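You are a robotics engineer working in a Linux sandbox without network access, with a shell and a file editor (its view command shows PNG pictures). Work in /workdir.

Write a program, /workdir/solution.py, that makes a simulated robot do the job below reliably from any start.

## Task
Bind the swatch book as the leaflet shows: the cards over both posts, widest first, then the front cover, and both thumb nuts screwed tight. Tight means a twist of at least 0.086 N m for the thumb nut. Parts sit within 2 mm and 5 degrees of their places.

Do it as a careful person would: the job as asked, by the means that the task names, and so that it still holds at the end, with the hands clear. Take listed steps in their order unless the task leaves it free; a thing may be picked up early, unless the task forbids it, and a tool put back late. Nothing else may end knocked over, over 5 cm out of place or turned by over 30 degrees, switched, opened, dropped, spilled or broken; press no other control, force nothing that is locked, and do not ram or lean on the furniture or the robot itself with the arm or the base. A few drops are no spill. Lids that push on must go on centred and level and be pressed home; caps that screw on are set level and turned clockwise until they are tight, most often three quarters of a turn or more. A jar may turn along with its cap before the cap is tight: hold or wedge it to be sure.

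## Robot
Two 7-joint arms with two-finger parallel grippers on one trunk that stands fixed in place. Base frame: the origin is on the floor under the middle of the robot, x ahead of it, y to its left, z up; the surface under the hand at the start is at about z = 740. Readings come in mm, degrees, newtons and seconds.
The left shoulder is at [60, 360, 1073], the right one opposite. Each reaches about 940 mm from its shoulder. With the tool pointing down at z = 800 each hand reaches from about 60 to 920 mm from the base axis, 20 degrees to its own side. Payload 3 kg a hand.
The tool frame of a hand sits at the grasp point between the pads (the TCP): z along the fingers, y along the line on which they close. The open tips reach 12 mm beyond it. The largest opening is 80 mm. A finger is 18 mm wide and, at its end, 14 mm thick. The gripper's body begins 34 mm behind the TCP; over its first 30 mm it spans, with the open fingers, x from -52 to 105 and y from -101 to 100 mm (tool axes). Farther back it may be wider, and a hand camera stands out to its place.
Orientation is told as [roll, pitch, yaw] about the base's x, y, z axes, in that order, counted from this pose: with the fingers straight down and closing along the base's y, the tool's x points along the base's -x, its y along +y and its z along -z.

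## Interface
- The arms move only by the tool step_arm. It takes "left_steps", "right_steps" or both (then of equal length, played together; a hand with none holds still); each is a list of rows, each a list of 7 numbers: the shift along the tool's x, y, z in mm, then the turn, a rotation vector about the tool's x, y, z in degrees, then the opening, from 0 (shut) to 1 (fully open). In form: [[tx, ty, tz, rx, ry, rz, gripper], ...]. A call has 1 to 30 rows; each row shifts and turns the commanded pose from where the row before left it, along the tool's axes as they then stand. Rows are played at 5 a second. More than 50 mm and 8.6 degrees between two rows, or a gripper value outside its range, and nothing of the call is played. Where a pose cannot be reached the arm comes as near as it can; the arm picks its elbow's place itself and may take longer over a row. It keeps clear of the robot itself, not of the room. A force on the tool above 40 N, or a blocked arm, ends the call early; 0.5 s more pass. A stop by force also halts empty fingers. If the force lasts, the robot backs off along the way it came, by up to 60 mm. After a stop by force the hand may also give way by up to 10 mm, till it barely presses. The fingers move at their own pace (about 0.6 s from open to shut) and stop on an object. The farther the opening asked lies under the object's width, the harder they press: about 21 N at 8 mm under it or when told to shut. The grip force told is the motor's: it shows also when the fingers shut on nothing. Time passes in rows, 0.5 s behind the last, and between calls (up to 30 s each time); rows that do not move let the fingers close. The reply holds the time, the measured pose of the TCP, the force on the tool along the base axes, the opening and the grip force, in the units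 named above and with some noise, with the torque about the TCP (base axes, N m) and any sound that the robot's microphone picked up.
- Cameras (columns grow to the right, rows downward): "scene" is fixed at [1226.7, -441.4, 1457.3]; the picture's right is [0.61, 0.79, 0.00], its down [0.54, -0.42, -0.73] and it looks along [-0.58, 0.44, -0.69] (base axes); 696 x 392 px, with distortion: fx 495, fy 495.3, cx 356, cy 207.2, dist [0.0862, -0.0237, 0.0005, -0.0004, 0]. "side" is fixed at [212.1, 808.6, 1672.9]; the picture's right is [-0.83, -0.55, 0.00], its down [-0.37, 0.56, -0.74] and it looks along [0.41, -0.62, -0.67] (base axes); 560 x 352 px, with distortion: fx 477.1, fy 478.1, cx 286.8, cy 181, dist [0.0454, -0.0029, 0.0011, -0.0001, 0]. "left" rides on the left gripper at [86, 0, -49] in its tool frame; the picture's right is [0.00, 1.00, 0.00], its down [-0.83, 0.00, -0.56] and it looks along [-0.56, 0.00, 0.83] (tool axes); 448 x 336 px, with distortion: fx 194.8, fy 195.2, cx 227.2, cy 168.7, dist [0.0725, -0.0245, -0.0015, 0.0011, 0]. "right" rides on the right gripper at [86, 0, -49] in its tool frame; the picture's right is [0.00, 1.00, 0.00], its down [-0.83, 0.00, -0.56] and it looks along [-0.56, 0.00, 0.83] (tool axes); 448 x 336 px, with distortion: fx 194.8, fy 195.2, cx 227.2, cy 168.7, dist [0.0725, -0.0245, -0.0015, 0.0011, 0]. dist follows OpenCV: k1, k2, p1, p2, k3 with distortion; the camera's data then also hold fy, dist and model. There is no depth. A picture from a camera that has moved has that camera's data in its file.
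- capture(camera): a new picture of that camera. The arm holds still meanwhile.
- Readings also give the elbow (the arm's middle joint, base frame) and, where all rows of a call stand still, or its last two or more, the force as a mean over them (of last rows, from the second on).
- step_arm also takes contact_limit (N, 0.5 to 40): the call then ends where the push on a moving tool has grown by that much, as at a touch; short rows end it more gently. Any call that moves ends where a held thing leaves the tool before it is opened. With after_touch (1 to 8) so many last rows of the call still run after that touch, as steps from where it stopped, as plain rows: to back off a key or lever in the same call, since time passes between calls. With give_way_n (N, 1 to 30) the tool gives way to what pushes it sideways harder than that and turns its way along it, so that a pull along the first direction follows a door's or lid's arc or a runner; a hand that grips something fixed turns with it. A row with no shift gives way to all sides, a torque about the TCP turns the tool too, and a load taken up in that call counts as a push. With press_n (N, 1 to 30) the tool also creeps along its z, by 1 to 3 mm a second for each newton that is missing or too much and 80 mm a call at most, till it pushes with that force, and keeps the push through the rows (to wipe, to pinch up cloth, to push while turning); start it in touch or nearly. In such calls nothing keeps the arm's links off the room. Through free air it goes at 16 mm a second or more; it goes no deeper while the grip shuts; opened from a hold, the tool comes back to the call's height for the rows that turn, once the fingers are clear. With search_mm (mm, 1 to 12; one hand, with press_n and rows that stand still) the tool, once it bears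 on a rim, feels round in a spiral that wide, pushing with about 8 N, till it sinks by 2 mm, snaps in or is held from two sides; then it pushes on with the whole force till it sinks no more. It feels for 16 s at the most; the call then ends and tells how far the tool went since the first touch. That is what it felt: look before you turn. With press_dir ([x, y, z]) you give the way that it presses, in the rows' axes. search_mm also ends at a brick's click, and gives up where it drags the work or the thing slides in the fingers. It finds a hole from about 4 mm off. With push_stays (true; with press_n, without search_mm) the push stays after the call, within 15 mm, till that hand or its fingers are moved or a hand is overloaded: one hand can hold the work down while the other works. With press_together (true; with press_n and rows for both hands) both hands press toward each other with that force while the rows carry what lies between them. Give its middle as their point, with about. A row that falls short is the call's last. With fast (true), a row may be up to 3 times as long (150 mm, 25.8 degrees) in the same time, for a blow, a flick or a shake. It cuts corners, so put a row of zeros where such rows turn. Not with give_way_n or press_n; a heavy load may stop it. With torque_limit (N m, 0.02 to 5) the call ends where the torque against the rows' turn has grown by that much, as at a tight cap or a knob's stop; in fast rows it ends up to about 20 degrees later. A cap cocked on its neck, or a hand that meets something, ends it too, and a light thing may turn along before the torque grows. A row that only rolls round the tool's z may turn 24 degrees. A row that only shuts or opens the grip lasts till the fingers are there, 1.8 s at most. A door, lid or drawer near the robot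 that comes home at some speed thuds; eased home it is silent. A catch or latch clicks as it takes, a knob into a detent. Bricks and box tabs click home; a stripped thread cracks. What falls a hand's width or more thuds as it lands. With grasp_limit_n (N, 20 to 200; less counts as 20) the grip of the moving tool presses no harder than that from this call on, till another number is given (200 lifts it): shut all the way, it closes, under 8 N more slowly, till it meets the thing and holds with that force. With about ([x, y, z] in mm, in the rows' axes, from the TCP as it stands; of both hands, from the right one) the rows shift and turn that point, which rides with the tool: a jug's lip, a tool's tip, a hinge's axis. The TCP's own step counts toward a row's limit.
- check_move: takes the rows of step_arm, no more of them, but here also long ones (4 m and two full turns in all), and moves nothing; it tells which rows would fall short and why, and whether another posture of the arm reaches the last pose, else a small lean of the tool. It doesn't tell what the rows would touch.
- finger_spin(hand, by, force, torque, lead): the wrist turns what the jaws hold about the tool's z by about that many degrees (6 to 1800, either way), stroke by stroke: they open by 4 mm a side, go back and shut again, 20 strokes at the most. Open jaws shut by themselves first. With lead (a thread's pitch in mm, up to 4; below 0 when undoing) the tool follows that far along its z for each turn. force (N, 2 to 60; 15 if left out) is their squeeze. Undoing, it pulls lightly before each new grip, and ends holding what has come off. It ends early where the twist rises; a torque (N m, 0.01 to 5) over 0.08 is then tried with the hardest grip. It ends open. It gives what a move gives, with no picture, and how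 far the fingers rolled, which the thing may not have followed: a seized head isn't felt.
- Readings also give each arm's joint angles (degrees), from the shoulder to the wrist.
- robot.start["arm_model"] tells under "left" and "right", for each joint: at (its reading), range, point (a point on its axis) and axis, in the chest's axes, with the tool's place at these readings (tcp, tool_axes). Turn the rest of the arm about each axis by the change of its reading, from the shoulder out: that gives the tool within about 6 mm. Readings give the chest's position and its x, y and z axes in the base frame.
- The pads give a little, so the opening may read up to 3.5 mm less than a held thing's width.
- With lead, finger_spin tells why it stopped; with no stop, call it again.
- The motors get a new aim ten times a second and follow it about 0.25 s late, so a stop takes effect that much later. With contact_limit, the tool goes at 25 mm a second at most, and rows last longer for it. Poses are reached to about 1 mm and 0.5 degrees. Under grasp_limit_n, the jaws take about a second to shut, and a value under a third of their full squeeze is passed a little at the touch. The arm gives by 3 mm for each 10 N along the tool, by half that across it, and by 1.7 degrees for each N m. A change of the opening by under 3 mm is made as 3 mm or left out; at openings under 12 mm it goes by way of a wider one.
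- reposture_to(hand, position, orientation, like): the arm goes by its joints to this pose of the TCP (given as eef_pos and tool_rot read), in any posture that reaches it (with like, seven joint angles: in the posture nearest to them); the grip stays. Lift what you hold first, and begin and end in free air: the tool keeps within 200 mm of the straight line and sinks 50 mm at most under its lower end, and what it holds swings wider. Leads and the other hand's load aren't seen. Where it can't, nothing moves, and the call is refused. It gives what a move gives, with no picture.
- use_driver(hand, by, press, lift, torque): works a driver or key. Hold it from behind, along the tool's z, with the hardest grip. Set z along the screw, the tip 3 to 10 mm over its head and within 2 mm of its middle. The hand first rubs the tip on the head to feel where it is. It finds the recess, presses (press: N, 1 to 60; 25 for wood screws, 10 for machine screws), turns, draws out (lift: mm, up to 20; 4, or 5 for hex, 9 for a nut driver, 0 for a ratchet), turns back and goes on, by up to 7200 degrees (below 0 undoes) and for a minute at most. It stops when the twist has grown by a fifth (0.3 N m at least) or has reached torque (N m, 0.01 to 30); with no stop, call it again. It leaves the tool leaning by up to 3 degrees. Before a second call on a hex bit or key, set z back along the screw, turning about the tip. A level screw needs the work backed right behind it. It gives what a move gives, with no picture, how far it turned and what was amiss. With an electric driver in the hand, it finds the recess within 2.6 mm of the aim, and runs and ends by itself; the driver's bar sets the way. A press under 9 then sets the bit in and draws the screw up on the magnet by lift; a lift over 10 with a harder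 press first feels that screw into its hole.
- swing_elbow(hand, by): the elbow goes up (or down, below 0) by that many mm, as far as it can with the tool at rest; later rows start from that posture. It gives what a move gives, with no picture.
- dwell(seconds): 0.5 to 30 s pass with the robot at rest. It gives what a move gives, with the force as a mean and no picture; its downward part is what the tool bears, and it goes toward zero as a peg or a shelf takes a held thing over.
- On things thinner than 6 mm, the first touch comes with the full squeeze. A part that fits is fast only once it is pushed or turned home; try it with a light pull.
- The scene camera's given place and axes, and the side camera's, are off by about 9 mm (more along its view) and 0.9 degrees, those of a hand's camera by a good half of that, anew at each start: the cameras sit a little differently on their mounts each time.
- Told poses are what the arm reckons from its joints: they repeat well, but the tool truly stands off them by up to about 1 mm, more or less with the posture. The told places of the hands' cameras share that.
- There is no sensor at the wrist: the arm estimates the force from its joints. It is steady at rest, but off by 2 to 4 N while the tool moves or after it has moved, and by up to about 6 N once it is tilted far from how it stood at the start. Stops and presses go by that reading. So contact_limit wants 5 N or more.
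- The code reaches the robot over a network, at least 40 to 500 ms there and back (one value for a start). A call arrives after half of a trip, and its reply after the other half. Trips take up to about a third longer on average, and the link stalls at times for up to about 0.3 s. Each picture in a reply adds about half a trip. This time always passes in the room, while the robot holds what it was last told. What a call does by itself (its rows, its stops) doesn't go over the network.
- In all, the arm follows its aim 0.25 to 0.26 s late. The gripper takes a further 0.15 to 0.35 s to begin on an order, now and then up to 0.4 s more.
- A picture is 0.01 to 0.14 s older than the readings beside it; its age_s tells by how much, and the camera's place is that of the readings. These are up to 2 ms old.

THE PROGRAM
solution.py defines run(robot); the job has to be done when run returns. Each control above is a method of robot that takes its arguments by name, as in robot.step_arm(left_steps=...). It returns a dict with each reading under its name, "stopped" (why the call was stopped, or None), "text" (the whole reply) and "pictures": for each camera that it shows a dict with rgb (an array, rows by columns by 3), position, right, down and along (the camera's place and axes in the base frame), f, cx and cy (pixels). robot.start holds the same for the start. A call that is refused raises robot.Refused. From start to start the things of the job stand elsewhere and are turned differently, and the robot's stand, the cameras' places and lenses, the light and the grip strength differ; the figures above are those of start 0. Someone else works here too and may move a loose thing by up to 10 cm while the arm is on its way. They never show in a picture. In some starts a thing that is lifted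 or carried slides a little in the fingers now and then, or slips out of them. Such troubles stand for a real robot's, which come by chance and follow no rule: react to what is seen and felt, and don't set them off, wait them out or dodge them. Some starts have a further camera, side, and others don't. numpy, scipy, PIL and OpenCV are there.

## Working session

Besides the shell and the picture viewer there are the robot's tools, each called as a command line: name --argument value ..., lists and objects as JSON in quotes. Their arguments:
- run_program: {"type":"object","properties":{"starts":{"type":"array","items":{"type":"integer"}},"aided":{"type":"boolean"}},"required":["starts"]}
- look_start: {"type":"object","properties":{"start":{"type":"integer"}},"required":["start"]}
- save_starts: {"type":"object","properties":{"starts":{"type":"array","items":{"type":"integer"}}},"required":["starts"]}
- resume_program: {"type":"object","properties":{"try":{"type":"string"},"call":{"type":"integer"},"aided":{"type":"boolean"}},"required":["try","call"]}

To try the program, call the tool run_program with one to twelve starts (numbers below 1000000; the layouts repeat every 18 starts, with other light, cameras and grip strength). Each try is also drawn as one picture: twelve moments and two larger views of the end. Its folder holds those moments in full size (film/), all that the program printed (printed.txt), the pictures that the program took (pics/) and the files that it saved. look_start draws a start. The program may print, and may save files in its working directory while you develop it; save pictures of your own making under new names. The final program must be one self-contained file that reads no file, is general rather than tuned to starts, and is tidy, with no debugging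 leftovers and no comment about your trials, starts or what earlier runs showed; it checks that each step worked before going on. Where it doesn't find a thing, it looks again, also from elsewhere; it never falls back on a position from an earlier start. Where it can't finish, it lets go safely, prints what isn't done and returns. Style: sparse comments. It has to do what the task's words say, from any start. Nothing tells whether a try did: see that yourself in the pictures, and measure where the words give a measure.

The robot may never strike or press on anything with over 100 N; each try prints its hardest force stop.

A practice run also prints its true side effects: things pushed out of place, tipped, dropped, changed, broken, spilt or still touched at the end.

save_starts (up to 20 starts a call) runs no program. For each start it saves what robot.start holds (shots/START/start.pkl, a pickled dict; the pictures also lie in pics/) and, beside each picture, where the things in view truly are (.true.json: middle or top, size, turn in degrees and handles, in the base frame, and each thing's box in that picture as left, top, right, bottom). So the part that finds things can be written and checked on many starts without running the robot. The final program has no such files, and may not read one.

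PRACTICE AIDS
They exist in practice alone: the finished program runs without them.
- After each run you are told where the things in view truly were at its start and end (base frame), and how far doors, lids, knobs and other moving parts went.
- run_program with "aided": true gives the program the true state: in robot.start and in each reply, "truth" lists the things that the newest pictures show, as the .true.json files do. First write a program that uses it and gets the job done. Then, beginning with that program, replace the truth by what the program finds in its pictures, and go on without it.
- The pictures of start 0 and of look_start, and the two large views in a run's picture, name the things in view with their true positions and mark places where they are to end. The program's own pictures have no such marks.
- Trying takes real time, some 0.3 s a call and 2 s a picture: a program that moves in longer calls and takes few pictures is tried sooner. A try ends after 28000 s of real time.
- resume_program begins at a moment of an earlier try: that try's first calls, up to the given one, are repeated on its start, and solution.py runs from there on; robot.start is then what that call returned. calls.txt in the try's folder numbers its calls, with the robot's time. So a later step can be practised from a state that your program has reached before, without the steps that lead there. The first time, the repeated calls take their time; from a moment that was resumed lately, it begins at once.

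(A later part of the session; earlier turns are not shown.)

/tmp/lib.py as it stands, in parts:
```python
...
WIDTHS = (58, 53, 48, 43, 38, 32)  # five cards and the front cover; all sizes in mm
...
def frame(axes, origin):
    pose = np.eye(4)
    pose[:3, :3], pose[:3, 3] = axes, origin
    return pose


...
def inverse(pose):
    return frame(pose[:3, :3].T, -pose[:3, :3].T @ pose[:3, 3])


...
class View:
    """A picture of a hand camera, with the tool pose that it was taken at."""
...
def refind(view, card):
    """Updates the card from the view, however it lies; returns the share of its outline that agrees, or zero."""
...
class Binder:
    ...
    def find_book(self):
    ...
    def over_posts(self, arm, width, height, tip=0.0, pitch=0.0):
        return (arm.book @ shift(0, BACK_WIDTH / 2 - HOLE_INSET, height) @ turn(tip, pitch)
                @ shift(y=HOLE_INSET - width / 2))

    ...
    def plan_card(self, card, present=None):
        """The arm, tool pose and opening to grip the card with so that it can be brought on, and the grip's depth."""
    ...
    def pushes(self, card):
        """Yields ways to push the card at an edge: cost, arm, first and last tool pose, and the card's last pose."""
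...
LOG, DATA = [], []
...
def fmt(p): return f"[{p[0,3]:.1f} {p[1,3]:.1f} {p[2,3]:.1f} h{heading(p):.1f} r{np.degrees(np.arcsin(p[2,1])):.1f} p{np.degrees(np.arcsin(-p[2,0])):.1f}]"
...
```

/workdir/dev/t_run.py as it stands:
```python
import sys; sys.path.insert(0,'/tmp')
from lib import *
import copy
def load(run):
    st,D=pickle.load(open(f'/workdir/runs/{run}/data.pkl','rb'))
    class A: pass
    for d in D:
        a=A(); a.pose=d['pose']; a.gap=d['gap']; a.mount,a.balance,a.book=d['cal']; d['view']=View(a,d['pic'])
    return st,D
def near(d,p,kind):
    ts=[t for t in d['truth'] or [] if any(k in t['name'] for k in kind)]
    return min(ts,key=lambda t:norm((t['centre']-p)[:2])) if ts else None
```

run_program --starts '[108,109,110,111,113,115,116,117,119,123,124,125]'

```text
start 108: the program ran to its end; ended at 1539 s after 651 calls; force stops 0; side effects: none; picture: runs/026_start108/film.png
truly, at the start (base frame, mm): purple swatch card middle [760.0, -255.0, 755.0], turned 0.0 degrees; orange swatch card middle [665.0, 245.0, 755.0], turned -90.0 degrees; green swatch card middle [855.0, 245.0, 755.0], turned -90.0 degrees; yellow swatch card middle [760.0, -345.0, 755.0], turned 0.0 degrees; red swatch card middle [760.0, -165.0, 755.0], turned 0.0 degrees; front cover middle [760.0, 245.0, 755.0], turned -90.0 degrees; thumb nut middle [675.0, 42.0, 752.0], turned -90.0 degrees; thumb nut middle [675.0, -52.0, 752.0], turned -90.0 degrees; swatch project board middle [760.0, -5.0, 747.0], turned -90.0 degrees; back cover middle [790.0, -5.0, 761.0], turned -90.0 degrees
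truly, at the end (base frame, mm): purple swatch card middle [792.0, -6.0, 751.0], turned -90.0 degrees; orange swatch card middle [796.0, -6.0, 754.0], turned -90.0 degrees; green swatch card middle [797.0, -5.0, 757.0], turned -90.0 degrees; yellow swatch card middle [800.0, -5.0, 760.0], turned -90.0 degrees; red swatch card middle [803.0, -5.0, 763.0], turned -90.0 degrees; front cover middle [805.0, -5.0, 766.0], turned -90.0 degrees; thumb nut middle [810.0, 46.0, 774.0], turned -124.0 degrees; thumb nut middle [809.0, -58.0, 774.0], turned -120.0 degrees
Setback with the 38 mm card: stopped in row 13 (left hand): the held thing left the tool.
Setback with the 38 mm card: it did not go over the posts.
Setback with the 38 mm card: it did not go over the posts.
Setback with the 38 mm card: it did not go over the posts.
Setback with the 38 mm card: it did not go over the posts.
Setback with the 38 mm card: it did not go over the posts.
Setback with the 38 mm card: stopped in row 5 (left hand): the held thing left the tool.
The swatch book is bound.

start 109: the program ran to its end; ended at 990 s after 419 calls; force stops 0; side effects: none; picture: runs/026_start109/film.png
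truly, at the start (base frame, mm): purple swatch card middle [760.0, -155.0, 755.0], turned 0.0 degrees; orange swatch card middle [665.0, 345.0, 755.0], turned -90.0 degrees; green swatch card middle [855.0, 345.0, 755.0], turned -90.0 degrees; yellow swatch card middle [760.0, -245.0, 755.0], turned 0.0 degrees; red swatch card middle [760.0, -65.0, 755.0], turned 0.0 degrees; front cover middle [760.0, 345.0, 755.0], turned -90.0 degrees; thumb nut middle [667.0, 128.0, 752.0], turned 95.0 degrees; thumb nut middle [664.0, 49.0, 752.0], turned 69.0 degrees; swatch project board middle [760.0, 95.0, 747.0], turned -90.0 degrees; back cover middle [790.0, 95.0, 761.0], turned -90.0 degrees
truly, at the end (base frame, mm): purple swatch card middle [792.0, 95.0, 751.0], turned -90.0 degrees; orange swatch card middle [795.0, 94.0, 754.0], turned -90.0 degrees; green swatch card middle [797.0, 94.0, 757.0], turned -90.0 degrees; yellow swatch card middle [800.0, 95.0, 760.0], turned -90.0 degrees; red swatch card middle [802.0, 95.0, 763.0], turned -90.0 degrees; front cover middle [805.0, 95.0, 766.0], turned -90.0 degrees; thumb nut middle [810.0, 147.0, 774.0], turned 64.0 degrees; thumb nut middle [810.0, 43.0, 774.0], turned 34.0 degrees; swatch project board middle [760.0, 95.0, 747.0], turned -90.0 degrees; back cover middle [790.0, 95.0, 761.0], turned -90.0 degrees
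The swatch book is bound.

start 110: the program ran to its end; ended at 1082 s after 408 calls; force stops 0; side effects: none; picture: runs/026_start110/film.png
truly, at the start (base frame, mm): purple swatch card middle [710.0, -355.0, 755.0], turned 0.0 degrees; orange swatch card middle [615.0, 145.0, 755.0], turned -90.0 degrees; green swatch card middle [805.0, 145.0, 755.0], turned -90.0 degrees; yellow swatch card middle [710.0, -445.0, 755.0], turned 0.0 degrees; red swatch card middle [710.0, -265.0, 755.0], turned 0.0 degrees; front cover middle [710.0, 145.0, 755.0], turned -90.0 degrees; thumb nut middle [625.0, -58.0, 752.0], turned -90.0 degrees; thumb nut middle [612.0, -128.0, 752.0], turned 70.0 degrees; swatch project board middle [710.0, -105.0, 747.0], turned -90.0 degrees; back cover middle [740.0, -105.0, 761.0], turned -90.0 degrees
truly, at the end (base frame, mm): purple swatch card middle [742.0, -105.0, 751.0], turned -90.0 degrees; orange swatch card middle [745.0, -105.0, 754.0], turned -90.0 degrees; green swatch card middle [747.0, -105.0, 757.0], turned -90.0 degrees; yellow swatch card middle [750.0, -105.0, 760.0], turned -90.0 degrees; red swatch card middle [752.0, -105.0, 763.0], turned -90.0 degrees; front cover middle [755.0, -105.0, 766.0], turned -90.0 degrees; thumb nut middle [760.0, -53.0, 774.0], turned -115.0 degrees; thumb nut middle [759.0, -157.0, 774.0], turned 39.0 degrees; swatch project board middle [710.0, -105.0, 747.0], turned -90.0 degrees; back cover middle [740.0, -105.0, 761.0], turned -90.0 degrees
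The swatch book is bound.

start 111: the program ran to its end; ended at 1098 s after 405 calls; force stops 0; side effects: none; picture: runs/026_start111/film.png
truly, at the start (base frame, mm): purple swatch card middle [710.0, -255.0, 755.0], turned 0.0 degrees; orange swatch card middle [615.0, 245.0, 755.0], turned -90.0 degrees; green swatch card middle [805.0, 245.0, 755.0], turned -90.0 degrees; yellow swatch card middle [710.0, -345.0, 755.0], turned 0.0 degrees; red swatch card middle [710.0, -165.0, 755.0], turned 0.0 degrees; front cover middle [710.0, 245.0, 755.0], turned -90.0 degrees; thumb nut middle [625.0, 42.0, 752.0], turned -90.0 degrees; thumb nut middle [616.0, -31.0, 752.0], turned -131.0 degrees; swatch project board middle [710.0, -5.0, 747.0], turned -90.0 degrees; back cover middle [740.0, -5.0, 761.0], turned -90.0 degrees
truly, at the end (base frame, mm): purple swatch card middle [744.0, -6.0, 751.0], turned -90.0 degrees; orange swatch card middle [746.0, -6.0, 754.0], turned -90.0 degrees; green swatch card middle [749.0, -6.0, 757.0], turned -90.0 degrees; yellow swatch card middle [751.0, -6.0, 760.0], turned -90.0 degrees; red swatch card middle [753.0, -6.0, 763.0], turned -90.0 degrees; front cover middle [756.0, -6.0, 766.0], turned -90.0 degrees; thumb nut middle [761.0, 46.0, 774.0], turned -125.0 degrees; thumb nut middle [760.0, -58.0, 774.0], turned -172.0 degrees
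The swatch book is bound.

start 113: the program ran to its end; ended at 933 s after 405 calls; force stops 0; side effects: none; picture: runs/026_start113/film.png
truly, at the start (base frame, mm): purple swatch card middle [710.0, -205.0, 755.0], turned 0.0 degrees; orange swatch card middle [615.0, 295.0, 755.0], turned -90.0 degrees; green swatch card middle [805.0, 295.0, 755.0], turned -90.0 degrees; yellow swatch card middle [710.0, -295.0, 755.0], turned 0.0 degrees; red swatch card middle [710.0, -115.0, 755.0], turned 0.0 degrees; front cover middle [710.0, 295.0, 755.0], turned -90.0 degrees; thumb nut middle [644.0, 94.0, 752.0], turned 60.0 degrees; thumb nut middle [633.0, 11.0, 752.0], turned -152.0 degrees; swatch project board middle [710.0, 45.0, 747.0], turned -90.0 degrees; back cover middle [740.0, 45.0, 761.0], turned -90.0 degrees
truly, at the end (base frame, mm): purple swatch card middle [743.0, 45.0, 751.0], turned -90.0 degrees; orange swatch card middle [745.0, 45.0, 754.0], turned -90.0 degrees; green swatch card middle [748.0, 45.0, 757.0], turned -90.0 degrees; yellow swatch card middle [751.0, 45.0, 760.0], turned -90.0 degrees; red swatch card middle [753.0, 45.0, 763.0], turned -90.0 degrees; front cover middle [756.0, 45.0, 766.0], turned -90.0 degrees; thumb nut middle [760.0, 97.0, 774.0], turned 35.0 degrees; thumb nut middle [760.0, -7.0, 774.0], turned -180.0 degrees; swatch project board middle [710.0, 45.0, 747.0], turned -90.0 degrees; back cover middle [740.0, 45.0, 761.0], turned -90.0 degrees
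The swatch book is bound.

start 115: the program ran to its end; ended at 979 s after 419 calls; force stops 0; side effects: none; picture: runs/026_start115/film.png
truly, at the start (base frame, mm): purple swatch card middle [710.0, -155.0, 755.0], turned 0.0 degrees; orange swatch card middle [615.0, 345.0, 755.0], turned -90.0 degrees; green swatch card middle [805.0, 345.0, 755.0], turned -90.0 degrees; yellow swatch card middle [710.0, -245.0, 755.0], turned 0.0 degrees; red swatch card middle [710.0, -65.0, 755.0], turned 0.0 degrees; front cover middle [710.0, 345.0, 755.0], turned -90.0 degrees; thumb nut middle [625.0, 142.0, 752.0], turned -90.0 degrees; thumb nut middle [608.0, 56.0, 752.0], turned -13.0 degrees; swatch project board middle [710.0, 95.0, 747.0], turned -90.0 degrees; back cover middle [740.0, 95.0, 761.0], turned -90.0 degrees; swatch book leaflet middle [986.0, 78.0, 873.0], turned -88.0 degrees
truly, at the end (base frame, mm): purple swatch card middle [742.0, 95.0, 751.0], turned -90.0 degrees; orange swatch card middle [745.0, 95.0, 754.0], turned -90.0 degrees; green swatch card middle [747.0, 95.0, 757.0], turned -90.0 degrees; yellow swatch card middle [750.0, 95.0, 760.0], turned -90.0 degrees; red swatch card middle [753.0, 95.0, 763.0], turned -90.0 degrees; front cover middle [756.0, 95.0, 766.0], turned -90.0 degrees; thumb nut middle [760.0, 147.0, 774.0], turned -118.0 degrees; thumb nut middle [759.0, 43.0, 774.0], turned -44.0 degrees; swatch project board middle [710.0, 95.0, 747.0], turned -90.0 degrees; back cover middle [740.0, 95.0, 761.0], turned -90.0 degrees
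Setback with the 43 mm card: stopped in row 5 (right hand): the held thing left the tool.
The swatch book is bound.

start 116: the program ran to its end; ended at 1033 s after 421 calls; force stops 0; side effects: none; picture: runs/026_start116/film.png
truly, at the start (base frame, mm): purple swatch card middle [760.0, -155.0, 755.0], turned 0.0 degrees; orange swatch card middle [665.0, 345.0, 755.0], turned -90.0 degrees; green swatch card middle [855.0, 345.0, 755.0], turned -90.0 degrees; yellow swatch card middle [760.0, -245.0, 755.0], turned 0.0 degrees; red swatch card middle [760.0, -65.0, 755.0], turned 0.0 degrees; front cover middle [760.0, 345.0, 755.0], turned -90.0 degrees; thumb nut middle [682.0, 162.0, 752.0], turned 132.0 degrees; thumb nut middle [675.0, 48.0, 752.0], turned -90.0 degrees; swatch project board middle [760.0, 95.0, 747.0], turned -90.0 degrees; back cover middle [790.0, 95.0, 761.0], turned -90.0 degrees
truly, at the end (base frame, mm): purple swatch card middle [793.0, 95.0, 751.0], turned -90.0 degrees; orange swatch card middle [795.0, 95.0, 754.0], turned -90.0 degrees; green swatch card middle [798.0, 95.0, 757.0], turned -90.0 degrees; yellow swatch card middle [800.0, 95.0, 760.0], turned -90.0 degrees; red swatch card middle [803.0, 95.0, 763.0], turned -90.0 degrees; front cover middle [806.0, 95.0, 766.0], turned -90.0 degrees; thumb nut middle [810.0, 147.0, 774.0], turned 98.0 degrees; thumb nut middle [810.0, 43.0, 774.0], turned -127.0 degrees; swatch project board middle [760.0, 95.0, 747.0], turned -90.0 degrees; back cover middle [790.0, 95.0, 761.0], turned -90.0 degrees
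The swatch book is bound.

start 117: the program ran to its end; ended at 927 s after 395 calls; force stops 0; side effects: none; picture: runs/026_start117/film.png
truly, at the start (base frame, mm): purple swatch card middle [760.0, -305.0, 755.0], turned 0.0 degrees; orange swatch card middle [665.0, 195.0, 755.0], turned -90.0 degrees; green swatch card middle [855.0, 195.0, 755.0], turned -90.0 degrees; yellow swatch card middle [760.0, -395.0, 755.0], turned 0.0 degrees; red swatch card middle [760.0, -215.0, 755.0], turned 0.0 degrees; front cover middle [760.0, 195.0, 755.0], turned -90.0 degrees; thumb nut middle [675.0, -8.0, 752.0], turned -90.0 degrees; thumb nut middle [678.0, -71.0, 752.0], turned 41.0 degrees; swatch project board middle [760.0, -55.0, 747.0], turned -90.0 degrees; back cover middle [790.0, -55.0, 761.0], turned -90.0 degrees
truly, at the end (base frame, mm): purple swatch card middle [793.0, -57.0, 751.0], turned -90.0 degrees; orange swatch card middle [795.0, -57.0, 754.0], turned -90.0 degrees; green swatch card middle [798.0, -57.0, 757.0], turned -90.0 degrees; yellow swatch card middle [800.0, -57.0, 760.0], turned -90.0 degrees; red swatch card middle [802.0, -57.0, 763.0], turned -90.0 degrees; front cover middle [805.0, -56.0, 766.0], turned -91.0 degrees; thumb nut middle [810.0, -4.0, 774.0], turned -120.0 degrees; thumb nut middle [809.0, -108.0, 774.0], turned 6.0 degrees; swatch project board middle [760.0, -56.0, 747.0], turned -90.0 degrees; back cover middle [790.0, -56.0, 761.0], turned -90.0 degrees
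The swatch book is bound.

start 119: the program ran to its end; ended at 898 s after 403 calls; force stops 0; side effects: none; picture: runs/026_start119/film.png
truly, at the start (base frame, mm): purple swatch card middle [760.0, -255.0, 755.0], turned 0.0 degrees; orange swatch card middle [665.0, 245.0, 755.0], turned -90.0 degrees; green swatch card middle [855.0, 245.0, 755.0], turned -90.0 degrees; yellow swatch card middle [760.0, -345.0, 755.0], turned 0.0 degrees; red swatch card middle [760.0, -165.0, 755.0], turned 0.0 degrees; front cover middle [760.0, 245.0, 755.0], turned -90.0 degrees; thumb nut middle [675.0, 42.0, 752.0], turned -90.0 degrees; thumb nut middle [677.0, -34.0, 752.0], turned -105.0 degrees; swatch project board middle [760.0, -5.0, 747.0], turned -90.0 degrees
truly, at the end (base frame, mm): purple swatch card middle [792.0, -5.0, 751.0], turned -90.0 degrees; orange swatch card middle [795.0, -6.0, 754.0], turned -90.0 degrees; green swatch card middle [798.0, -5.0, 757.0], turned -90.0 degrees; yellow swatch card middle [800.0, -5.0, 760.0], turned -90.0 degrees; red swatch card middle [803.0, -5.0, 763.0], turned -90.0 degrees; front cover middle [806.0, -5.0, 766.0], turned -90.0 degrees; thumb nut middle [810.0, 46.0, 774.0], turned -122.0 degrees; thumb nut middle [809.0, -58.0, 774.0], turned -140.0 degrees
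The swatch book is bound.

start 123: the program ran to its end; ended at 893 s after 413 calls; force stops 0; side effects: none; picture: runs/026_start123/film.png
truly, at the start (base frame, mm): purple swatch card middle [760.0, -255.0, 755.0], turned 0.0 degrees; orange swatch card middle [665.0, 245.0, 755.0], turned -90.0 degrees; green swatch card middle [855.0, 245.0, 755.0], turned -90.0 degrees; yellow swatch card middle [760.0, -345.0, 755.0], turned 0.0 degrees; red swatch card middle [760.0, -165.0, 755.0], turned 0.0 degrees; front cover middle [760.0, 245.0, 755.0], turned -90.0 degrees; thumb nut middle [675.0, 42.0, 752.0], turned -90.0 degrees; thumb nut middle [675.0, -52.0, 752.0], turned -90.0 degrees; swatch project board middle [760.0, -5.0, 747.0], turned -90.0 degrees; back cover middle [790.0, -5.0, 761.0], turned -90.0 degrees
truly, at the end (base frame, mm): purple swatch card middle [793.0, -5.0, 751.0], turned -91.0 degrees; orange swatch card middle [795.0, -6.0, 754.0], turned -91.0 degrees; green swatch card middle [798.0, -6.0, 757.0], turned -90.0 degrees; yellow swatch card middle [800.0, -6.0, 760.0], turned -90.0 degrees; red swatch card middle [803.0, -6.0, 763.0], turned -90.0 degrees; front cover middle [806.0, -6.0, 766.0], turned -90.0 degrees; thumb nut middle [810.0, 46.0, 774.0], turned -125.0 degrees; thumb nut middle [810.0, -58.0, 774.0], turned -126.0 degrees
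The swatch book is bound.

start 124: the program ran to its end; ended at 940 s after 409 calls; force stops 0; side effects: none; picture: runs/026_start124/film.png
truly, at the start (base frame, mm): purple swatch card middle [710.0, -205.0, 755.0], turned 0.0 degrees; orange swatch card middle [615.0, 295.0, 755.0], turned -90.0 degrees; green swatch card middle [805.0, 295.0, 755.0], turned -90.0 degrees; yellow swatch card middle [710.0, -295.0, 755.0], turned 0.0 degrees; red swatch card middle [710.0, -115.0, 755.0], turned 0.0 degrees; front cover middle [710.0, 295.0, 755.0], turned -90.0 degrees; thumb nut middle [625.0, 92.0, 752.0], turned -90.0 degrees; thumb nut middle [625.0, -2.0, 752.0], turned -90.0 degrees; swatch project board middle [710.0, 45.0, 747.0], turned -90.0 degrees; back cover middle [740.0, 45.0, 761.0], turned -90.0 degrees
truly, at the end (base frame, mm): purple swatch card middle [743.0, 45.0, 751.0], turned -90.0 degrees; orange swatch card middle [746.0, 44.0, 754.0], turned -90.0 degrees; green swatch card middle [748.0, 45.0, 757.0], turned -90.0 degrees; yellow swatch card middle [750.0, 45.0, 760.0], turned -90.0 degrees; red swatch card middle [753.0, 45.0, 763.0], turned -90.0 degrees; front cover middle [756.0, 45.0, 766.0], turned -90.0 degrees; thumb nut middle [760.0, 96.0, 774.0], turned -126.0 degrees; thumb nut middle [760.0, -8.0, 774.0], turned -127.0 degrees; swatch project board middle [710.0, 45.0, 747.0], turned -90.0 degrees; back cover middle [740.0, 44.0, 761.0], turned -90.0 degrees
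The swatch book is bound.

start 125: the program ran to its end; ended at 994 s after 407 calls; force stops 0; side effects: none; picture: runs/026_start125/film.png
truly, at the start (base frame, mm): purple swatch card middle [710.0, -255.0, 755.0], turned 0.0 degrees; orange swatch card middle [615.0, 245.0, 755.0], turned -90.0 degrees; green swatch card middle [805.0, 245.0, 755.0], turned -90.0 degrees; yellow swatch card middle [710.0, -345.0, 755.0], turned 0.0 degrees; red swatch card middle [710.0, -165.0, 755.0], turned 0.0 degrees; front cover middle [710.0, 245.0, 755.0], turned -90.0 degrees; thumb nut middle [632.0, 50.0, 752.0], turned -36.0 degrees; thumb nut middle [641.0, -26.0, 752.0], turned -70.0 degrees; swatch project board middle [710.0, -5.0, 747.0], turned -90.0 degrees; back cover middle [740.0, -5.0, 761.0], turned -90.0 degrees
truly, at the end (base frame, mm): purple swatch card middle [742.0, -6.0, 751.0], turned -90.0 degrees; orange swatch card middle [745.0, -6.0, 754.0], turned -90.0 degrees; green swatch card middle [748.0, -5.0, 757.0], turned -91.0 degrees; yellow swatch card middle [750.0, -5.0, 760.0], turned -90.0 degrees; red swatch card middle [752.0, -5.0, 763.0], turned -90.0 degrees; front cover middle [755.0, -5.0, 766.0], turned -90.0 degrees; thumb nut middle [760.0, 47.0, 774.0], turned -64.0 degrees; thumb nut middle [759.0, -57.0, 774.0], turned -102.0 degrees
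The swatch book is bound.
```

```bash
cd /workdir; ls runs/026_start108/pics | grep png | wc -l; ls runs/026_start108/pics | grep png | sed -n '28,110p' | tr '\n' ' '; cat dev/mont.py
```

```text
121
104_left.png 107_left.png 111_right.png 118_right.png 122_right.png 125_right.png 128_right.png 133_left.png 140_left.png 148_right.png 150_right.png 158_right.png 161_right.png 170_right.png 172_right.png 180_right.png 183_right.png 192_right.png 194_right.png 202_right.png 204_right.png 212_right.png 214_right.png 223_right.png 225_right.png 234_right.png 236_right.png 244_right.png 246_right.png 254_right.png 256_right.png 264_right.png 266_right.png 275_right.png 278_right.png 286_right.png 288_right.png 295_right.png 298_right.png 305_right.png 307_right.png 316_right.png 318_right.png 328_right.png 330_right.png 338_left.png 341_left.png 344_right.png 353_left.png 355_left.png 358_right.png 368_left.png 370_left.png 373_right.png 383_left.png 386_right.png 389_left.png 399_left.png 401_left.png 407_left.png 410_left.png 415_left.png 418_left.png 421_left.png 428_left.png 431_left.png 434_left.png 437_left.png 440_left.png 442_left.png 444_left.png 447_left.png 449_left.png 458_left.png 461_left.png 465_left.png 467_left.png 530_left.png 532_left.png 573_left.png 575_left.png 578_right.png 580_right.png import sys, cv2, numpy as np
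out, cols, sc = sys.argv[1], int(sys.argv[2]), float(sys.argv[3])
ims = [cv2.imread(f) for f in sys.argv[4:]]
h, w = ims[0].shape[:2]
ims = [cv2.resize(i, (int(w*sc), int(h*sc)), interpolation=cv2.INTER_CUBIC if sc > 1 else cv2.INTER_AREA) for i in ims]
while len(ims) % cols: ims.append(np.zeros_like(ims[0]))
cv2.imwrite(out, np.vstack([np.hstack(ims[i:i+cols]) for i in range(0, len(ims), cols)]))
```

```bash
cd /workdir/runs/026_start108/pics; python3 /workdir/dev/mont.py /tmp/m.png 4 0.9 140_left.png 148_right.png 150_right.png 158_right.png 170_right.png 202_right.png 254_right.png 305_right.png 328_right.png 338_left.png 368_left.png 399_left.png; cat 148_right.json | head -c 900
```

```text
{"position": [608.6, -52.1, 960.4], "right": [-0.4937, 0.8696, -0.0049], "down": [0.8051, 0.4591, 0.3756], "along": [0.3288, 0.1816, -0.9268], "f": 194.8, "cx": 227.2, "cy": 168.7, "fy": 195.2, "dist": [0.0725, -0.0245, -0.0015, 0.0011, 0], "model": "radial", "age_s": 0.032}
```

View /tmp/m.png

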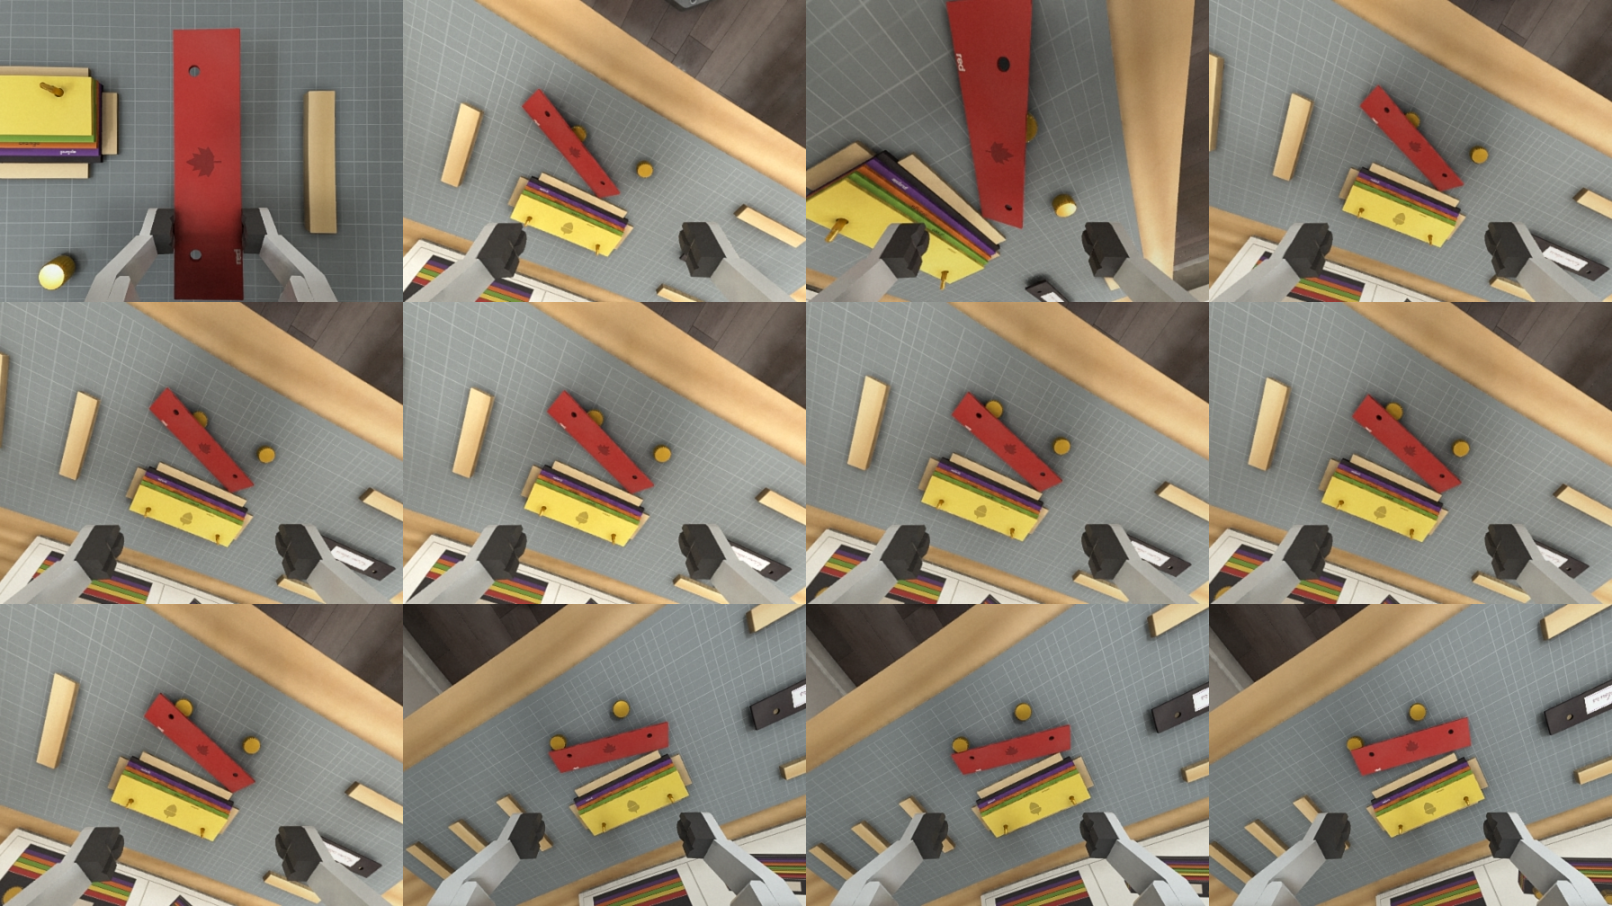

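save_starts --starts '[108]'

```text
shots/108: start.pkl, pics/000_scene.true.json, pics/000_right.true.json, pics/000_left.true.json, pics/000_side.true.json
```

```bash
cd /workdir/dev; cat > t_replay.py <<'E'
from t_run import *
import json,glob,os
class R:
    class Refused(Exception): pass
def setup(run,start):
    r=R(); r.start=pickle.load(open(f'/workdir/shots/{start}/start.pkl','rb')); b=Binder(r)
    files=[f for f in sorted(glob.glob(f'/workdir/runs/{run}/pics/*.png')) if not os.path.basename(f).startswith('000')]
    def view(f):
        if isinstance(f,int): f=[g for g in files if int(os.path.basename(g)[:3])==f][0]
        p=json.load(open(f[:-4]+'.json')); p['rgb']=cv2.imread(f)[...,::-1]; a=b.arms['right' in f]
        a.pose=frame(Rotation.from_matrix(np.c_[p['right'],p['down'],p['along']]).as_matrix(),p['position'])@inverse(a.told_mount); a.gap=80
        return View(a,p)
    it=iter(files); b.look_from=lambda *a: view(next(it)); b.find_book()
    return b,view
if __name__=='__main__':
    b,view=setup('026_start108',108)
    for w in WIDTHS[:4]:
        c=min(b.cards,key=lambda c:abs(c.width-w)-25*c.trust); b.cards.remove(c); c.width=w; c.pose=b.over_posts(b.arms[0],w,len(b.stack)*3); b.stack.append(c)
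    c=min(b.cards,key=lambda c:abs(c.width-38)-5*c.trust); c.width=38; c.measured=True
    for ids in [(148,150),(158,161),(202,204),(254,256),(305,307),(328,330),(338,341),(344,),(353,355),(358,),(383,386),(389,),(399,401)]:
        LOG.clear()
        for i in ids: v=view(i); s=refind(v,c)
        b.plan_card(c,v.arm); cost,arm,first,last,pose=min(b.pushes(c),key=lambda p:p[0])
        print(ids,round(s,2),fmt(c.pose),LOG[-1],'| push',round(cost,1),(last-first)[:2,3].round(),fmt(pose))
E
python3 t_replay.py 2>&1 | sed 's/np.float64//' | cut -c1-230
```

```text
(148, 150) 0.95 [697.5 -46.6 756.9 h63.9 r28.5 p-0.4] plan 335.3 right (7, 0, 0, 20, (-19.934643043619108)) [-1.48 11.48] 1.8 | push -4.7 [11. 22.] [704.5 -32.2 758.7 h63.9 r7.1 p2.6]
(158, 161) 0.95 [701.0 -34.2 757.1 h67.2 r28.4 p-0.3] plan 334.3 right (7, 0, 0, 5, (-19.882120274133953)) [-1.36 11.56] 1.8 | push -5.1 [ 5. 11.] [702.5 -30.5 758.7 h67.2 r7.1 p2.6]
(202, 204) 0.96 [704.1 -24.1 756.0 h70.2 r25.6 p-0.6] plan 323.4 right (14, 0, 0, -10, (-25.63638531712099)) [ 0.1  16.54] 2.2 | push -5.2 [ 4. 11.] [705.4 -20.3 758.4 h70.2 r6.7 p2.4]
(254, 256) 0.95 [708.2 -11.3 755.4 h74.0 r22.7 p-0.5] plan 312.9 right (7, 0, 0, -10, (-22.723362693099954)) [ 0.57 15.25] 2.4 | push -5.1 [-15.   4.] [700.5 -9.2 756.9 h74.0 r-0.0 p6.0]
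(305, 307) 0.94 [708.2 -11.2 755.3 h74.1 r22.7 p-0.6] plan 312.9 right (7, 0, 0, -10, (-22.667036146065367)) [ 0.54 15.18] 2.2 | push -5.1 [-15.   4.] [700.5 -9.0 756.9 h74.1 r-0.0 p6.0]
(328, 330) 0.95 [708.7 -7.2 755.1 h74.7 r22.4 p-0.5] plan 311.5 right (14, 0, 0, -30, (-22.3989631544879)) [ 0.35 14.83] 2.2 | push -5.2 [-11.   3.] [704.8 -6.1 756.5 h74.7 r-0.0 p5.8]
(338, 341) 0.97 [712.7 4.8 754.2 h75.9 r20.8 p0.5] plan 314.6 right (7, 0, 0, -30, (-20.773173905005383)) [ 0.54 14.02] 2.6 | push -5.3 [-12.   3.] [708.8 5.8 757.6 h75.9 r0.0 p3.5]
(344,) 0.94 [714.1 6.0 754.6 h76.3 r20.1 p-0.5] plan 322.3 right (7, 0, 0, -30, (-14.053387306733848)) [-0.69  8.53] 2.5 | push -5.3 [ 3. 12.] [715.0 9.9 757.3 h76.3 r5.3 p2.0]
(353, 355) 0.97 [712.7 4.9 754.3 h75.8 r20.9 p0.5] plan 314.5 right (7, 0, 0, -30, (-20.923486777262518)) [ 0.56 14.13] 2.1 | push -5.3 [-12.   3.] [708.8 5.9 757.6 h75.8 r0.0 p3.5]
(358,) 0.96 [714.0 6.0 754.6 h76.3 r20.0 p-0.5] plan 321.5 right (7, 0, 0, -30, (-14.011753342009138)) [-0.63  8.57] 2.5 | push -5.2 [ 5. 20.] [716.8 17.7 757.0 h76.3 r0.0 p3.3]
(383, 386) 0.98 [716.1 15.5 754.4 h77.5 r12.4 p2.0] plan 50.3 left (7, 180, 16, 38, -5) [6.39 3.08] 3.2 | push -5.3 [-12.   3.] [712.2 16.4 757.1 h77.5 r-0.0 p3.4]
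(389,) 0.99 [715.3 15.6 754.3 h77.1 r12.7 p2.0] plan 49.0 left (7, 180, 16, 38, (-5.084238743382238)) [6.25 2.88] 3.0 | push -5.4 [-12.   3.] [711.4 16.6 757.1 h77.1 r-0.0 p3.4]
(399, 401) 0.99 [710.8 14.5 754.4 h77.4 r5.4 p4.1] plan 5.6 left (14, 180, 16, 38, 0) [7.23 7.23] 0.7 | push -5.4 [-12.   3.] [706.9 15.4 755.4 h77.4 r0.0 p4.9]
```

```bash
cd /workdir/dev; cat p_fault2.py; cat t_push.py; grep -h -A12 '^drag' ../runs/0{19,20}*/log.txt | grep -E '^(drag|refind)' | cut -c1-150 | head -70
```

```text
_rng = np.random.default_rng(int(time.time())); _drops = {}
def _truth(arm, w):
    t = [t for t in arm.robot.capture(camera='scene').get('truth', []) + arm.robot.capture(camera=arm.side).get('truth', []) if abs(t['size'][1] - w) < 1.5 and t['size'][0] == 150]
    return [(x['centre'], x['yaw'], x['tilt']) for x in t[:1]]
_thread = Binder.thread_card
def thread_card(self, arm):
    card = arm.load
    if _drops.get(card.width, 0) < 1:
        _drops[card.width] = 1
        side = _rng.choice([-1, 1]); across = unit(card.pose[:3, 1] * [1, 1, 0])
        d = _rng.uniform(13, 11 + card.width / 2 + 8) if _rng.random() < 0.4 else _rng.uniform(12.5, 17)
        goals = [shift(*across * d * s - 28 * UP) @ arm.aim for s in (side, -side)]
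        goal = goals[0] if arm.strain(goals[0]) < 100 else goals[1]
        arm.go(goal); arm.move(opening=card.width + 14, rest=4); arm.rise(40); arm.move(opening=card.width - 8, rest=3)
        raise Trouble(f'INJECTED {card.width} {_truth(arm, card.width)}')
    if _drops[card.width] < 2 and _rng.random() < 0.6:
        cost, goal = cheapest(self.destinations(arm, card), lambda goal: arm.strain(goal @ arm.hold))
        if apart(goal, arm.book) < 40:
            _drops[card.width] = 2
            goal = shift(_rng.uniform(-8, 3), _rng.uniform(-14, 14), 14) @ goal @ arm.hold
            arm.go(*arm.route(goal, arm.aim[2, 3])); arm.move(opening=card.width + 14, rest=4); arm.rise(40); arm.move(opening=card.width - 8, rest=3)
            raise Trouble(f'INJECTED {card.width} {_truth(arm, card.width)}')
    return _thread(self, arm)
Binder.thread_card = thread_card
_drag = Binder.push_free
def drag(self, card):
    _drag(self, card)
    arm = min(self.arms, key=lambda a: a.pose[2, 3]); log('DRAGGED', _truth(arm, card.width))
Binder.push_free = drag
def fasten_nut(self, end): pass
Binder.fasten_nut = fasten_nut
print = lambda *a: log('PRINT', *a) if a[0] != 'trouble' else None
from t_run import *
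st,D=load('017_start21')
class R: start=st
B=Binder(R); B.book=shift(740,-5,750)@turn(z=-90)
for a in B.arms: a.book=B.book
B.stack=[Part(B.book,LENGTH,64)]
P=lambda x,y,h,z=757,r=0: shift(x,y,z)@turn(z=h)@turn(x=r)
B.risers=[P(710,-255,0),P(615,245,-90),P(805,245,-90),P(710,-345,0),P(710,-165,0),P(710,245,-90)]
B.nuts=[Nut(np.array([625,42,758.])),Nut(np.array([616,-31,758.]))]
for k,pose in [(0,P(708.6,-268.8,.5,754.9,14.3)),(1,P(634.8,243.7,-90.4,755.2,-11.9)),(2,P(820.9,255.1,-89.6,756.4,-15)),(3,P(711,-374.8,.2,752.9,11.9)),(3,P(749.1,9.1,-89.7,772.2,30.5)),(4,P(710.3,-198.9,.3,748.2,0)),(5,P(691.8,243.4,-90.1,753.5,19.9)),(0,P(744.2,-10.7,-90.6,769.1,34.6))]:
    B.stack=[Part(B.book,LENGTH,64)]+[Part(B.over_posts(B.arms[0],w,3*(i+1)),LENGTH,w) for i,w in enumerate(WIDTHS[:k])]
    c=Part(pose,LENGTH,WIDTHS[k]); B.cards=[c]+[Part(p,LENGTH,w) for p,w in list(zip(B.risers,WIDTHS))[k+1:]]
    t0=time.time(); cost,arm,f,l,p=min(B.pushes(c),key=lambda p:p[0])
    print(c.width,fmt(pose),fmt(resting(pose,c.width,B.ground(c))),'->',fmt(p),round(cost,1),arm.side,fmt(f@DOWNWARD),round(time.time()-t0,1))
drag [759.5 -179.2 754.3 h-0.3 r11.7 p0.5] -> [859.5 -179.7 753.2 h-0.3 r-0.0 p4.9] -4.5 right [662.5 -178.8 759.1 h89.7 r0.0 p-0.0] 0.8
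refind 1.29 ('[860.3 -184.8 752.4 h0.1 r-0.3 p5.0]', 58.0, 1.0)
drag [622.7 346.9 749.1 h-90.2 r1.0 p-0.3] -> [622.9 394.9 749.0 h-90.2 r-0.0 p0.0] -2.4 left [615.6 249.9 760.2 h179.8 r0.0 p-8.0] 1.0
refind 1.29 ('[624.7 393.2 749.3 h-90.4 r-1.4 p0.2]', 53.0, 1.0)
drag [839.6 344.6 755.6 h-90.3 r17.0 p0.2] -> [855.6 344.5 757.2 h-90.3 r0.0 p-0.0] -5.8 left [794.5 344.9 759.1 h-90.3 r0.0 p-0.0] 1.0
refind 1.3 ('[855.4 344.4 757.7 h-90.6 r-1.7 p0.2]', 48.0, 1.0)
drag [791.6 80.7 770.3 h-90.4 r29.1 p-0.2] -> [791.3 32.7 770.1 h-90.4 r27.6 p0.0] -2.8 left [792.2 177.7 769.1 h-0.4 r0.0 p-0.0] 0.9
refind 1.3 ('[789.8 34.4 770.4 h-91.5 r27.4 p0.2]', 48.0, 1.0)
drag [792.8 84.3 771.4 h-90.4 r26.4 p-0.2] -> [792.4 28.3 770.4 h-90.4 r20.9 p10.5] -2.9 left [793.4 181.3 772.1 h-0.4 r0.0 p-0.0] 0.8
refind 1.02 ('[975.3 -37.4 775.7 h-96.7 r-28.3 p-1.4]', 43.0, 0.82)
drag [759.0 -227.9 753.9 h-0.2 r-9.5 p0.2] -> [859.0 -228.3 753.4 h-0.2 r-0.0 p5.1] -4.5 right [667.4 -227.6 759.1 h-0.2 r0.0 p-0.0] 1.0
refind 1.27 ('[860.3 -220.3 752.9 h0.6 r-8.2 p0.2]', 58.0, 1.0)
drag [789.4 2.3 766.9 h-90.0 r30.4 p0.3] -> [777.4 2.3 753.0 h-90.0 r0.0 p-0.0] -2.0 left [825.5 2.2 765.5 h180.0 r0.0 p24.0] 1.0
refind 1.26 ('[776.3 1.4 752.7 h-90.2 r-0.9 p-0.7]', 58.0, 1.0)
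drag [651.0 243.7 756.1 h-89.7 r15.0 p-0.2] -> [663.0 243.8 757.7 h-89.7 r0.0 p-0.0] -5.7 left [610.7 243.5 760.2 h-179.7 r0.0 p-8.0] 1.0
refind 1.3 ('[663.0 244.2 757.2 h-89.5 r-0.3 p0.1]', 53.0, 1.0)
drag [789.0 -0.0 768.5 h-90.0 r28.7 p0.2] -> [789.1 64.0 767.9 h-90.0 r26.0 p-5.5] -2.4 right [794.9 -97.0 767.6 h180.0 r0.0 p12.0] 1.0
refind 1.26 ('[785.8 65.4 768.1 h-88.2 r25.0 p-5.6]', 53.0, 1.0)
drag [841.5 244.8 755.7 h-89.6 r17.2 p0.0] -> [853.5 244.9 757.3 h-89.6 r0.0 p0.0] -5.9 left [796.5 244.5 759.1 h-89.6 r0.0 p-0.0] 1.0
refind 1.3 ('[854.0 245.2 757.4 h-89.4 r-1.5 p-0.1]', 48.0, 1.0)
drag [796.0 -1.4 771.3 h-90.0 r32.4 p0.3] -> [796.0 58.6 770.7 h-90.0 r25.8 p-8.5] -1.9 right [794.3 -98.4 770.2 h0.0 r0.0 p-8.0] 1.0
refind 1.19 ('[779.9 58.8 759.5 h-87.4 r-0.8 p-0.4]', 48.0, 1.0)
drag [760.1 -384.2 749.5 h-0.2 r0.7 p0.1] -> [808.1 -384.4 749.0 h-0.2 r-0.0 p0.0] -2.4 right [668.5 -383.8 759.1 h179.8 r0.0 p-0.0] 0.8
refind 1.3 ('[807.7 -384.8 751.2 h-0.5 r0.2 p0.8]', 43.0, 1.0)
drag [793.5 -0.6 771.7 h-90.0 r27.0 p0.3] -> [781.5 -0.6 762.0 h-90.0 r0.0 p-0.0] -2.2 right [823.7 -0.6 774.5 h-180.0 r0.0 p24.0] 1.1
refind 1.28 ('[780.8 -1.0 762.9 h-89.9 r0.0 p0.5]', 43.0, 0.95)
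drag [756.5 -140.8 754.0 h2.5 r-12.6 p0.6] -> [757.7 -164.8 756.8 h2.5 r0.0 p-0.0] -5.8 right [755.0 -105.8 759.1 h92.5 r0.0 p-0.0] 1.1
refind 1.22 ('[757.5 -161.5 758.1 h0.2 r0.1 p0.7]', 38.0, 1.0)
drag [799.1 -2.5 773.6 h-90.1 r29.3 p-0.5] -> [799.0 -70.5 772.9 h-90.1 r18.0 p13.8] -2.1 left [813.2 94.5 791.0 h-0.1 r0.0 p-16.0] 1.3
refind 1.27 ('[797.6 -71.8 771.8 h-88.0 r13.0 p13.5]', 38.0, 1.0)
drag [726.6 244.7 747.7 h-90.2 r-0.2 p-0.4] -> [726.8 292.7 749.0 h-90.2 r0.0 p-0.0] -2.5 left [726.3 153.1 759.1 h-90.2 r0.0 p-0.0] 1.0
refind 1.09 ('[727.5 291.9 748.1 h-89.4 r-5.1 p1.6]', 32.0, 0.99)
drag [710.0 -370.8 754.7 h0.0 r13.7 p-0.3] -> [710.0 -358.8 757.0 h0.0 r0.0 p0.0] -5.6 right [710.1 -412.9 760.6 h90.0 r0.0 p12.0] 0.9
refind 1.28 ('[710.7 -358.4 756.1 h-0.2 r0.0 p-0.5]', 58.0, 1.0)
drag [739.9 -117.1 767.0 h-90.0 r31.3 p0.3] -> [723.9 -117.1 753.0 h-90.0 r0.0 p-0.0] -2.8 right [781.2 -117.1 763.1 h0.0 r0.0 p-0.0] 1.0
refind 1.26 ('[724.9 -117.4 752.5 h-89.6 r-2.0 p0.4]', 58.0, 1.0)
drag [630.0 144.5 755.4 h-90.1 r-14.6 p0.2] -> [618.0 144.5 756.9 h-90.1 r0.0 p0.0] -5.9 left [677.7 144.4 759.1 h-90.1 r0.0 p-0.0] 1.0
refind 1.3 ('[619.7 144.5 757.1 h-90.2 r-0.5 p-0.1]', 53.0, 1.0)
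drag [744.8 -98.5 769.5 h-90.0 r33.5 p0.4] -> [728.8 -98.4 756.0 h-90.0 r0.0 p-0.0] -2.8 right [783.7 -98.5 766.1 h-0.0 r0.0 p-0.0] 1.0
refind 1.27 ('[729.8 -99.5 756.2 h-90.2 r1.3 p-0.9]', 53.0, 1.0)
drag [818.6 143.7 755.7 h-90.8 r-16.4 p-0.1] -> [810.6 143.8 757.2 h-90.8 r0.0 p-0.0] -5.6 left [854.3 143.2 761.0 h-0.8 r0.0 p-16.0] 1.2
refind 1.3 ('[813.1 144.5 756.8 h-90.6 r-1.4 p-0.1]', 48.0, 1.0)
drag [710.3 -457.0 755.8 h0.4 r20.0 p-0.5] -> [710.2 -449.0 756.9 h0.4 r0.0 p-0.0] -5.9 right [710.6 -499.0 759.1 h0.4 r0.0 p-0.0] 1.2
refind 1.3 ('[710.5 -449.8 757.1 h-0.0 r0.4 p0.1]', 43.0, 0.99)
drag [749.8 -95.0 772.8 h-90.0 r34.1 p0.5] -> [749.8 13.0 765.1 h-90.0 r-0.0 p-12.4] -3.5 right [743.0 -192.0 773.2 h-180.0 r0.0 p-8.0] 1.0
refind 0.5 ('[957.6 -86.0 755.5 h-123.4 r-32.4 p-0.3]', 43.0, 0.19)
drag [709.6 -249.9 754.7 h-0.3 r-19.3 p0.2] -> [709.5 -265.9 757.0 h-0.3 r-0.0 p-0.0] -5.8 right [709.8 -210.0 759.1 h-0.3 r0.0 p-0.0] 0.9
refind 1.27 ('[710.7 -262.5 756.6 h-0.3 r0.6 p-0.2]', 38.0, 1.0)
drag [695.2 144.9 754.7 h-90.1 r24.0 p0.2] -> [695.1 60.9 754.7 h-90.1 r-0.0 p4.4] -4.6 left [688.4 241.9 760.2 h179.9 r0.0 p-8.0] 0.7
refind 1.1 ('[683.8 59.0 749.5 h-90.5 r-0.8 p2.3]', 32.0, 1.0)
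drag [752.4 -103.4 774.5 h-89.8 r27.2 p0.3] -> [752.6 -191.4 772.2 h-89.8 r-0.0 p11.7] -3.5 right [743.4 -6.4 778.1 h0.2 r0.0 p-0.0] 1.3
refind -inf None
drag [712.0 -266.5 748.3 h-0.6 r1.7 p-0.5] -> [708.0 -266.4 757.0 h-0.6 r0.0 p-0.0] -6.0 right [803.6 -267.4 759.1 h-0.6 r0.0 p-0.0] 1.0
refind 0.97 ('[708.3 -268.6 763.4 h1.1 r1.8 p10.1]', 32.0, 1.0)
drag [707.9 -266.8 748.3 h-0.6 r2.2 p-0.5] -> [703.9 -266.7 757.0 h-0.6 r0.0 p-0.0] -6.0 right [799.5 -267.7 759.1 h-0.6 r0.0 p-0.0] 1.0
refind 1.01 ('[704.3 -269.4 767.9 h1.4 r2.7 p12.5]', 32.0, 1.0)
drag [704.1 -266.3 748.4 h-0.6 r-1.3 p-0.3] -> [700.1 -266.3 757.0 h-0.6 r0.0 p-0.0] -6.0 right [795.7 -267.4 759.1 h-0.6 r0.0 p-0.0] 1.2
refind 1.04 ('[700.8 -266.9 750.2 h-0.7 r0.2 p1.1]', 32.0, 1.0)
drag [681.9 315.2 754.9 h-90.2 r-13.8 p-0.3] -> [669.9 315.3 756.9 h-90.2 r-0.0 p-0.0] -5.6 left [724.2 315.1 759.1 h-0.2 r0.0 p-0.0] 1.2
refind 1.3 ('[670.8 316.1 756.5 h-90.2 r-0.8 p0.0]', 53.0, 1.0)
refind 1.3 ('[669.9 315.9 756.5 h-90.1 r0.5 p0.3]', 53.0, 1.0)
drag [711.0 -178.8 754.2 h-8.3 r-8.6 p-1.0] -> [708.0 -198.6 756.3 h-8.3 r0.0 p-0.0] -4.7 right [716.5 -141.6 763.6 h-98.3 r0.0 p32.0] 1.3
refind 1.26 ('[711.8 -180.7 753.5 h-8.3 r-9.3 p-1.9]', 58.0, 1.0)
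drag [674.3 -3.7 750.4 h106.1 r-5.2 p-0.2] -> [671.0 7.8 751.4 h106.1 r-4.2 p0.8] 1.6 left [698.7 -88.1 764.2 h-73.9 r0.0 p-16.0] 0.4
refind 1.29 ('[668.9 6.8 751.0 h108.5 r-3.7 p0.1]', 38.0, 1.0)
drag [749.1 72.2 773.7 h-90.0 r23.4 p0.4] -> [757.1 72.2 776.4 h-90.0 r0.0 p6.4] -5.1 left [712.7 72.2 778.1 h-90.0 r0.0 p-0.0] 0.9
refind 1.16 ('[753.5 73.5 774.2 h-86.1 r27.6 p0.4]', 32.0, 1.0)
refind 1.25 ('[752.6 73.4 773.9 h-86.2 r26.7 p0.3]', 32.0, 1.0)
drag [752.7 72.4 773.5 h-86.4 r26.9 p-0.5] -> [760.7 72.9 776.4 h-86.4 r0.0 p6.4] -5.1 left [716.5 70.1 778.1 h-86.4 r0.0 p-0.0] 1.0
refind 1.15 ('[755.9 74.6 774.6 h-79.9 r15.4 p0.2]', 32.0, 0.98)
```

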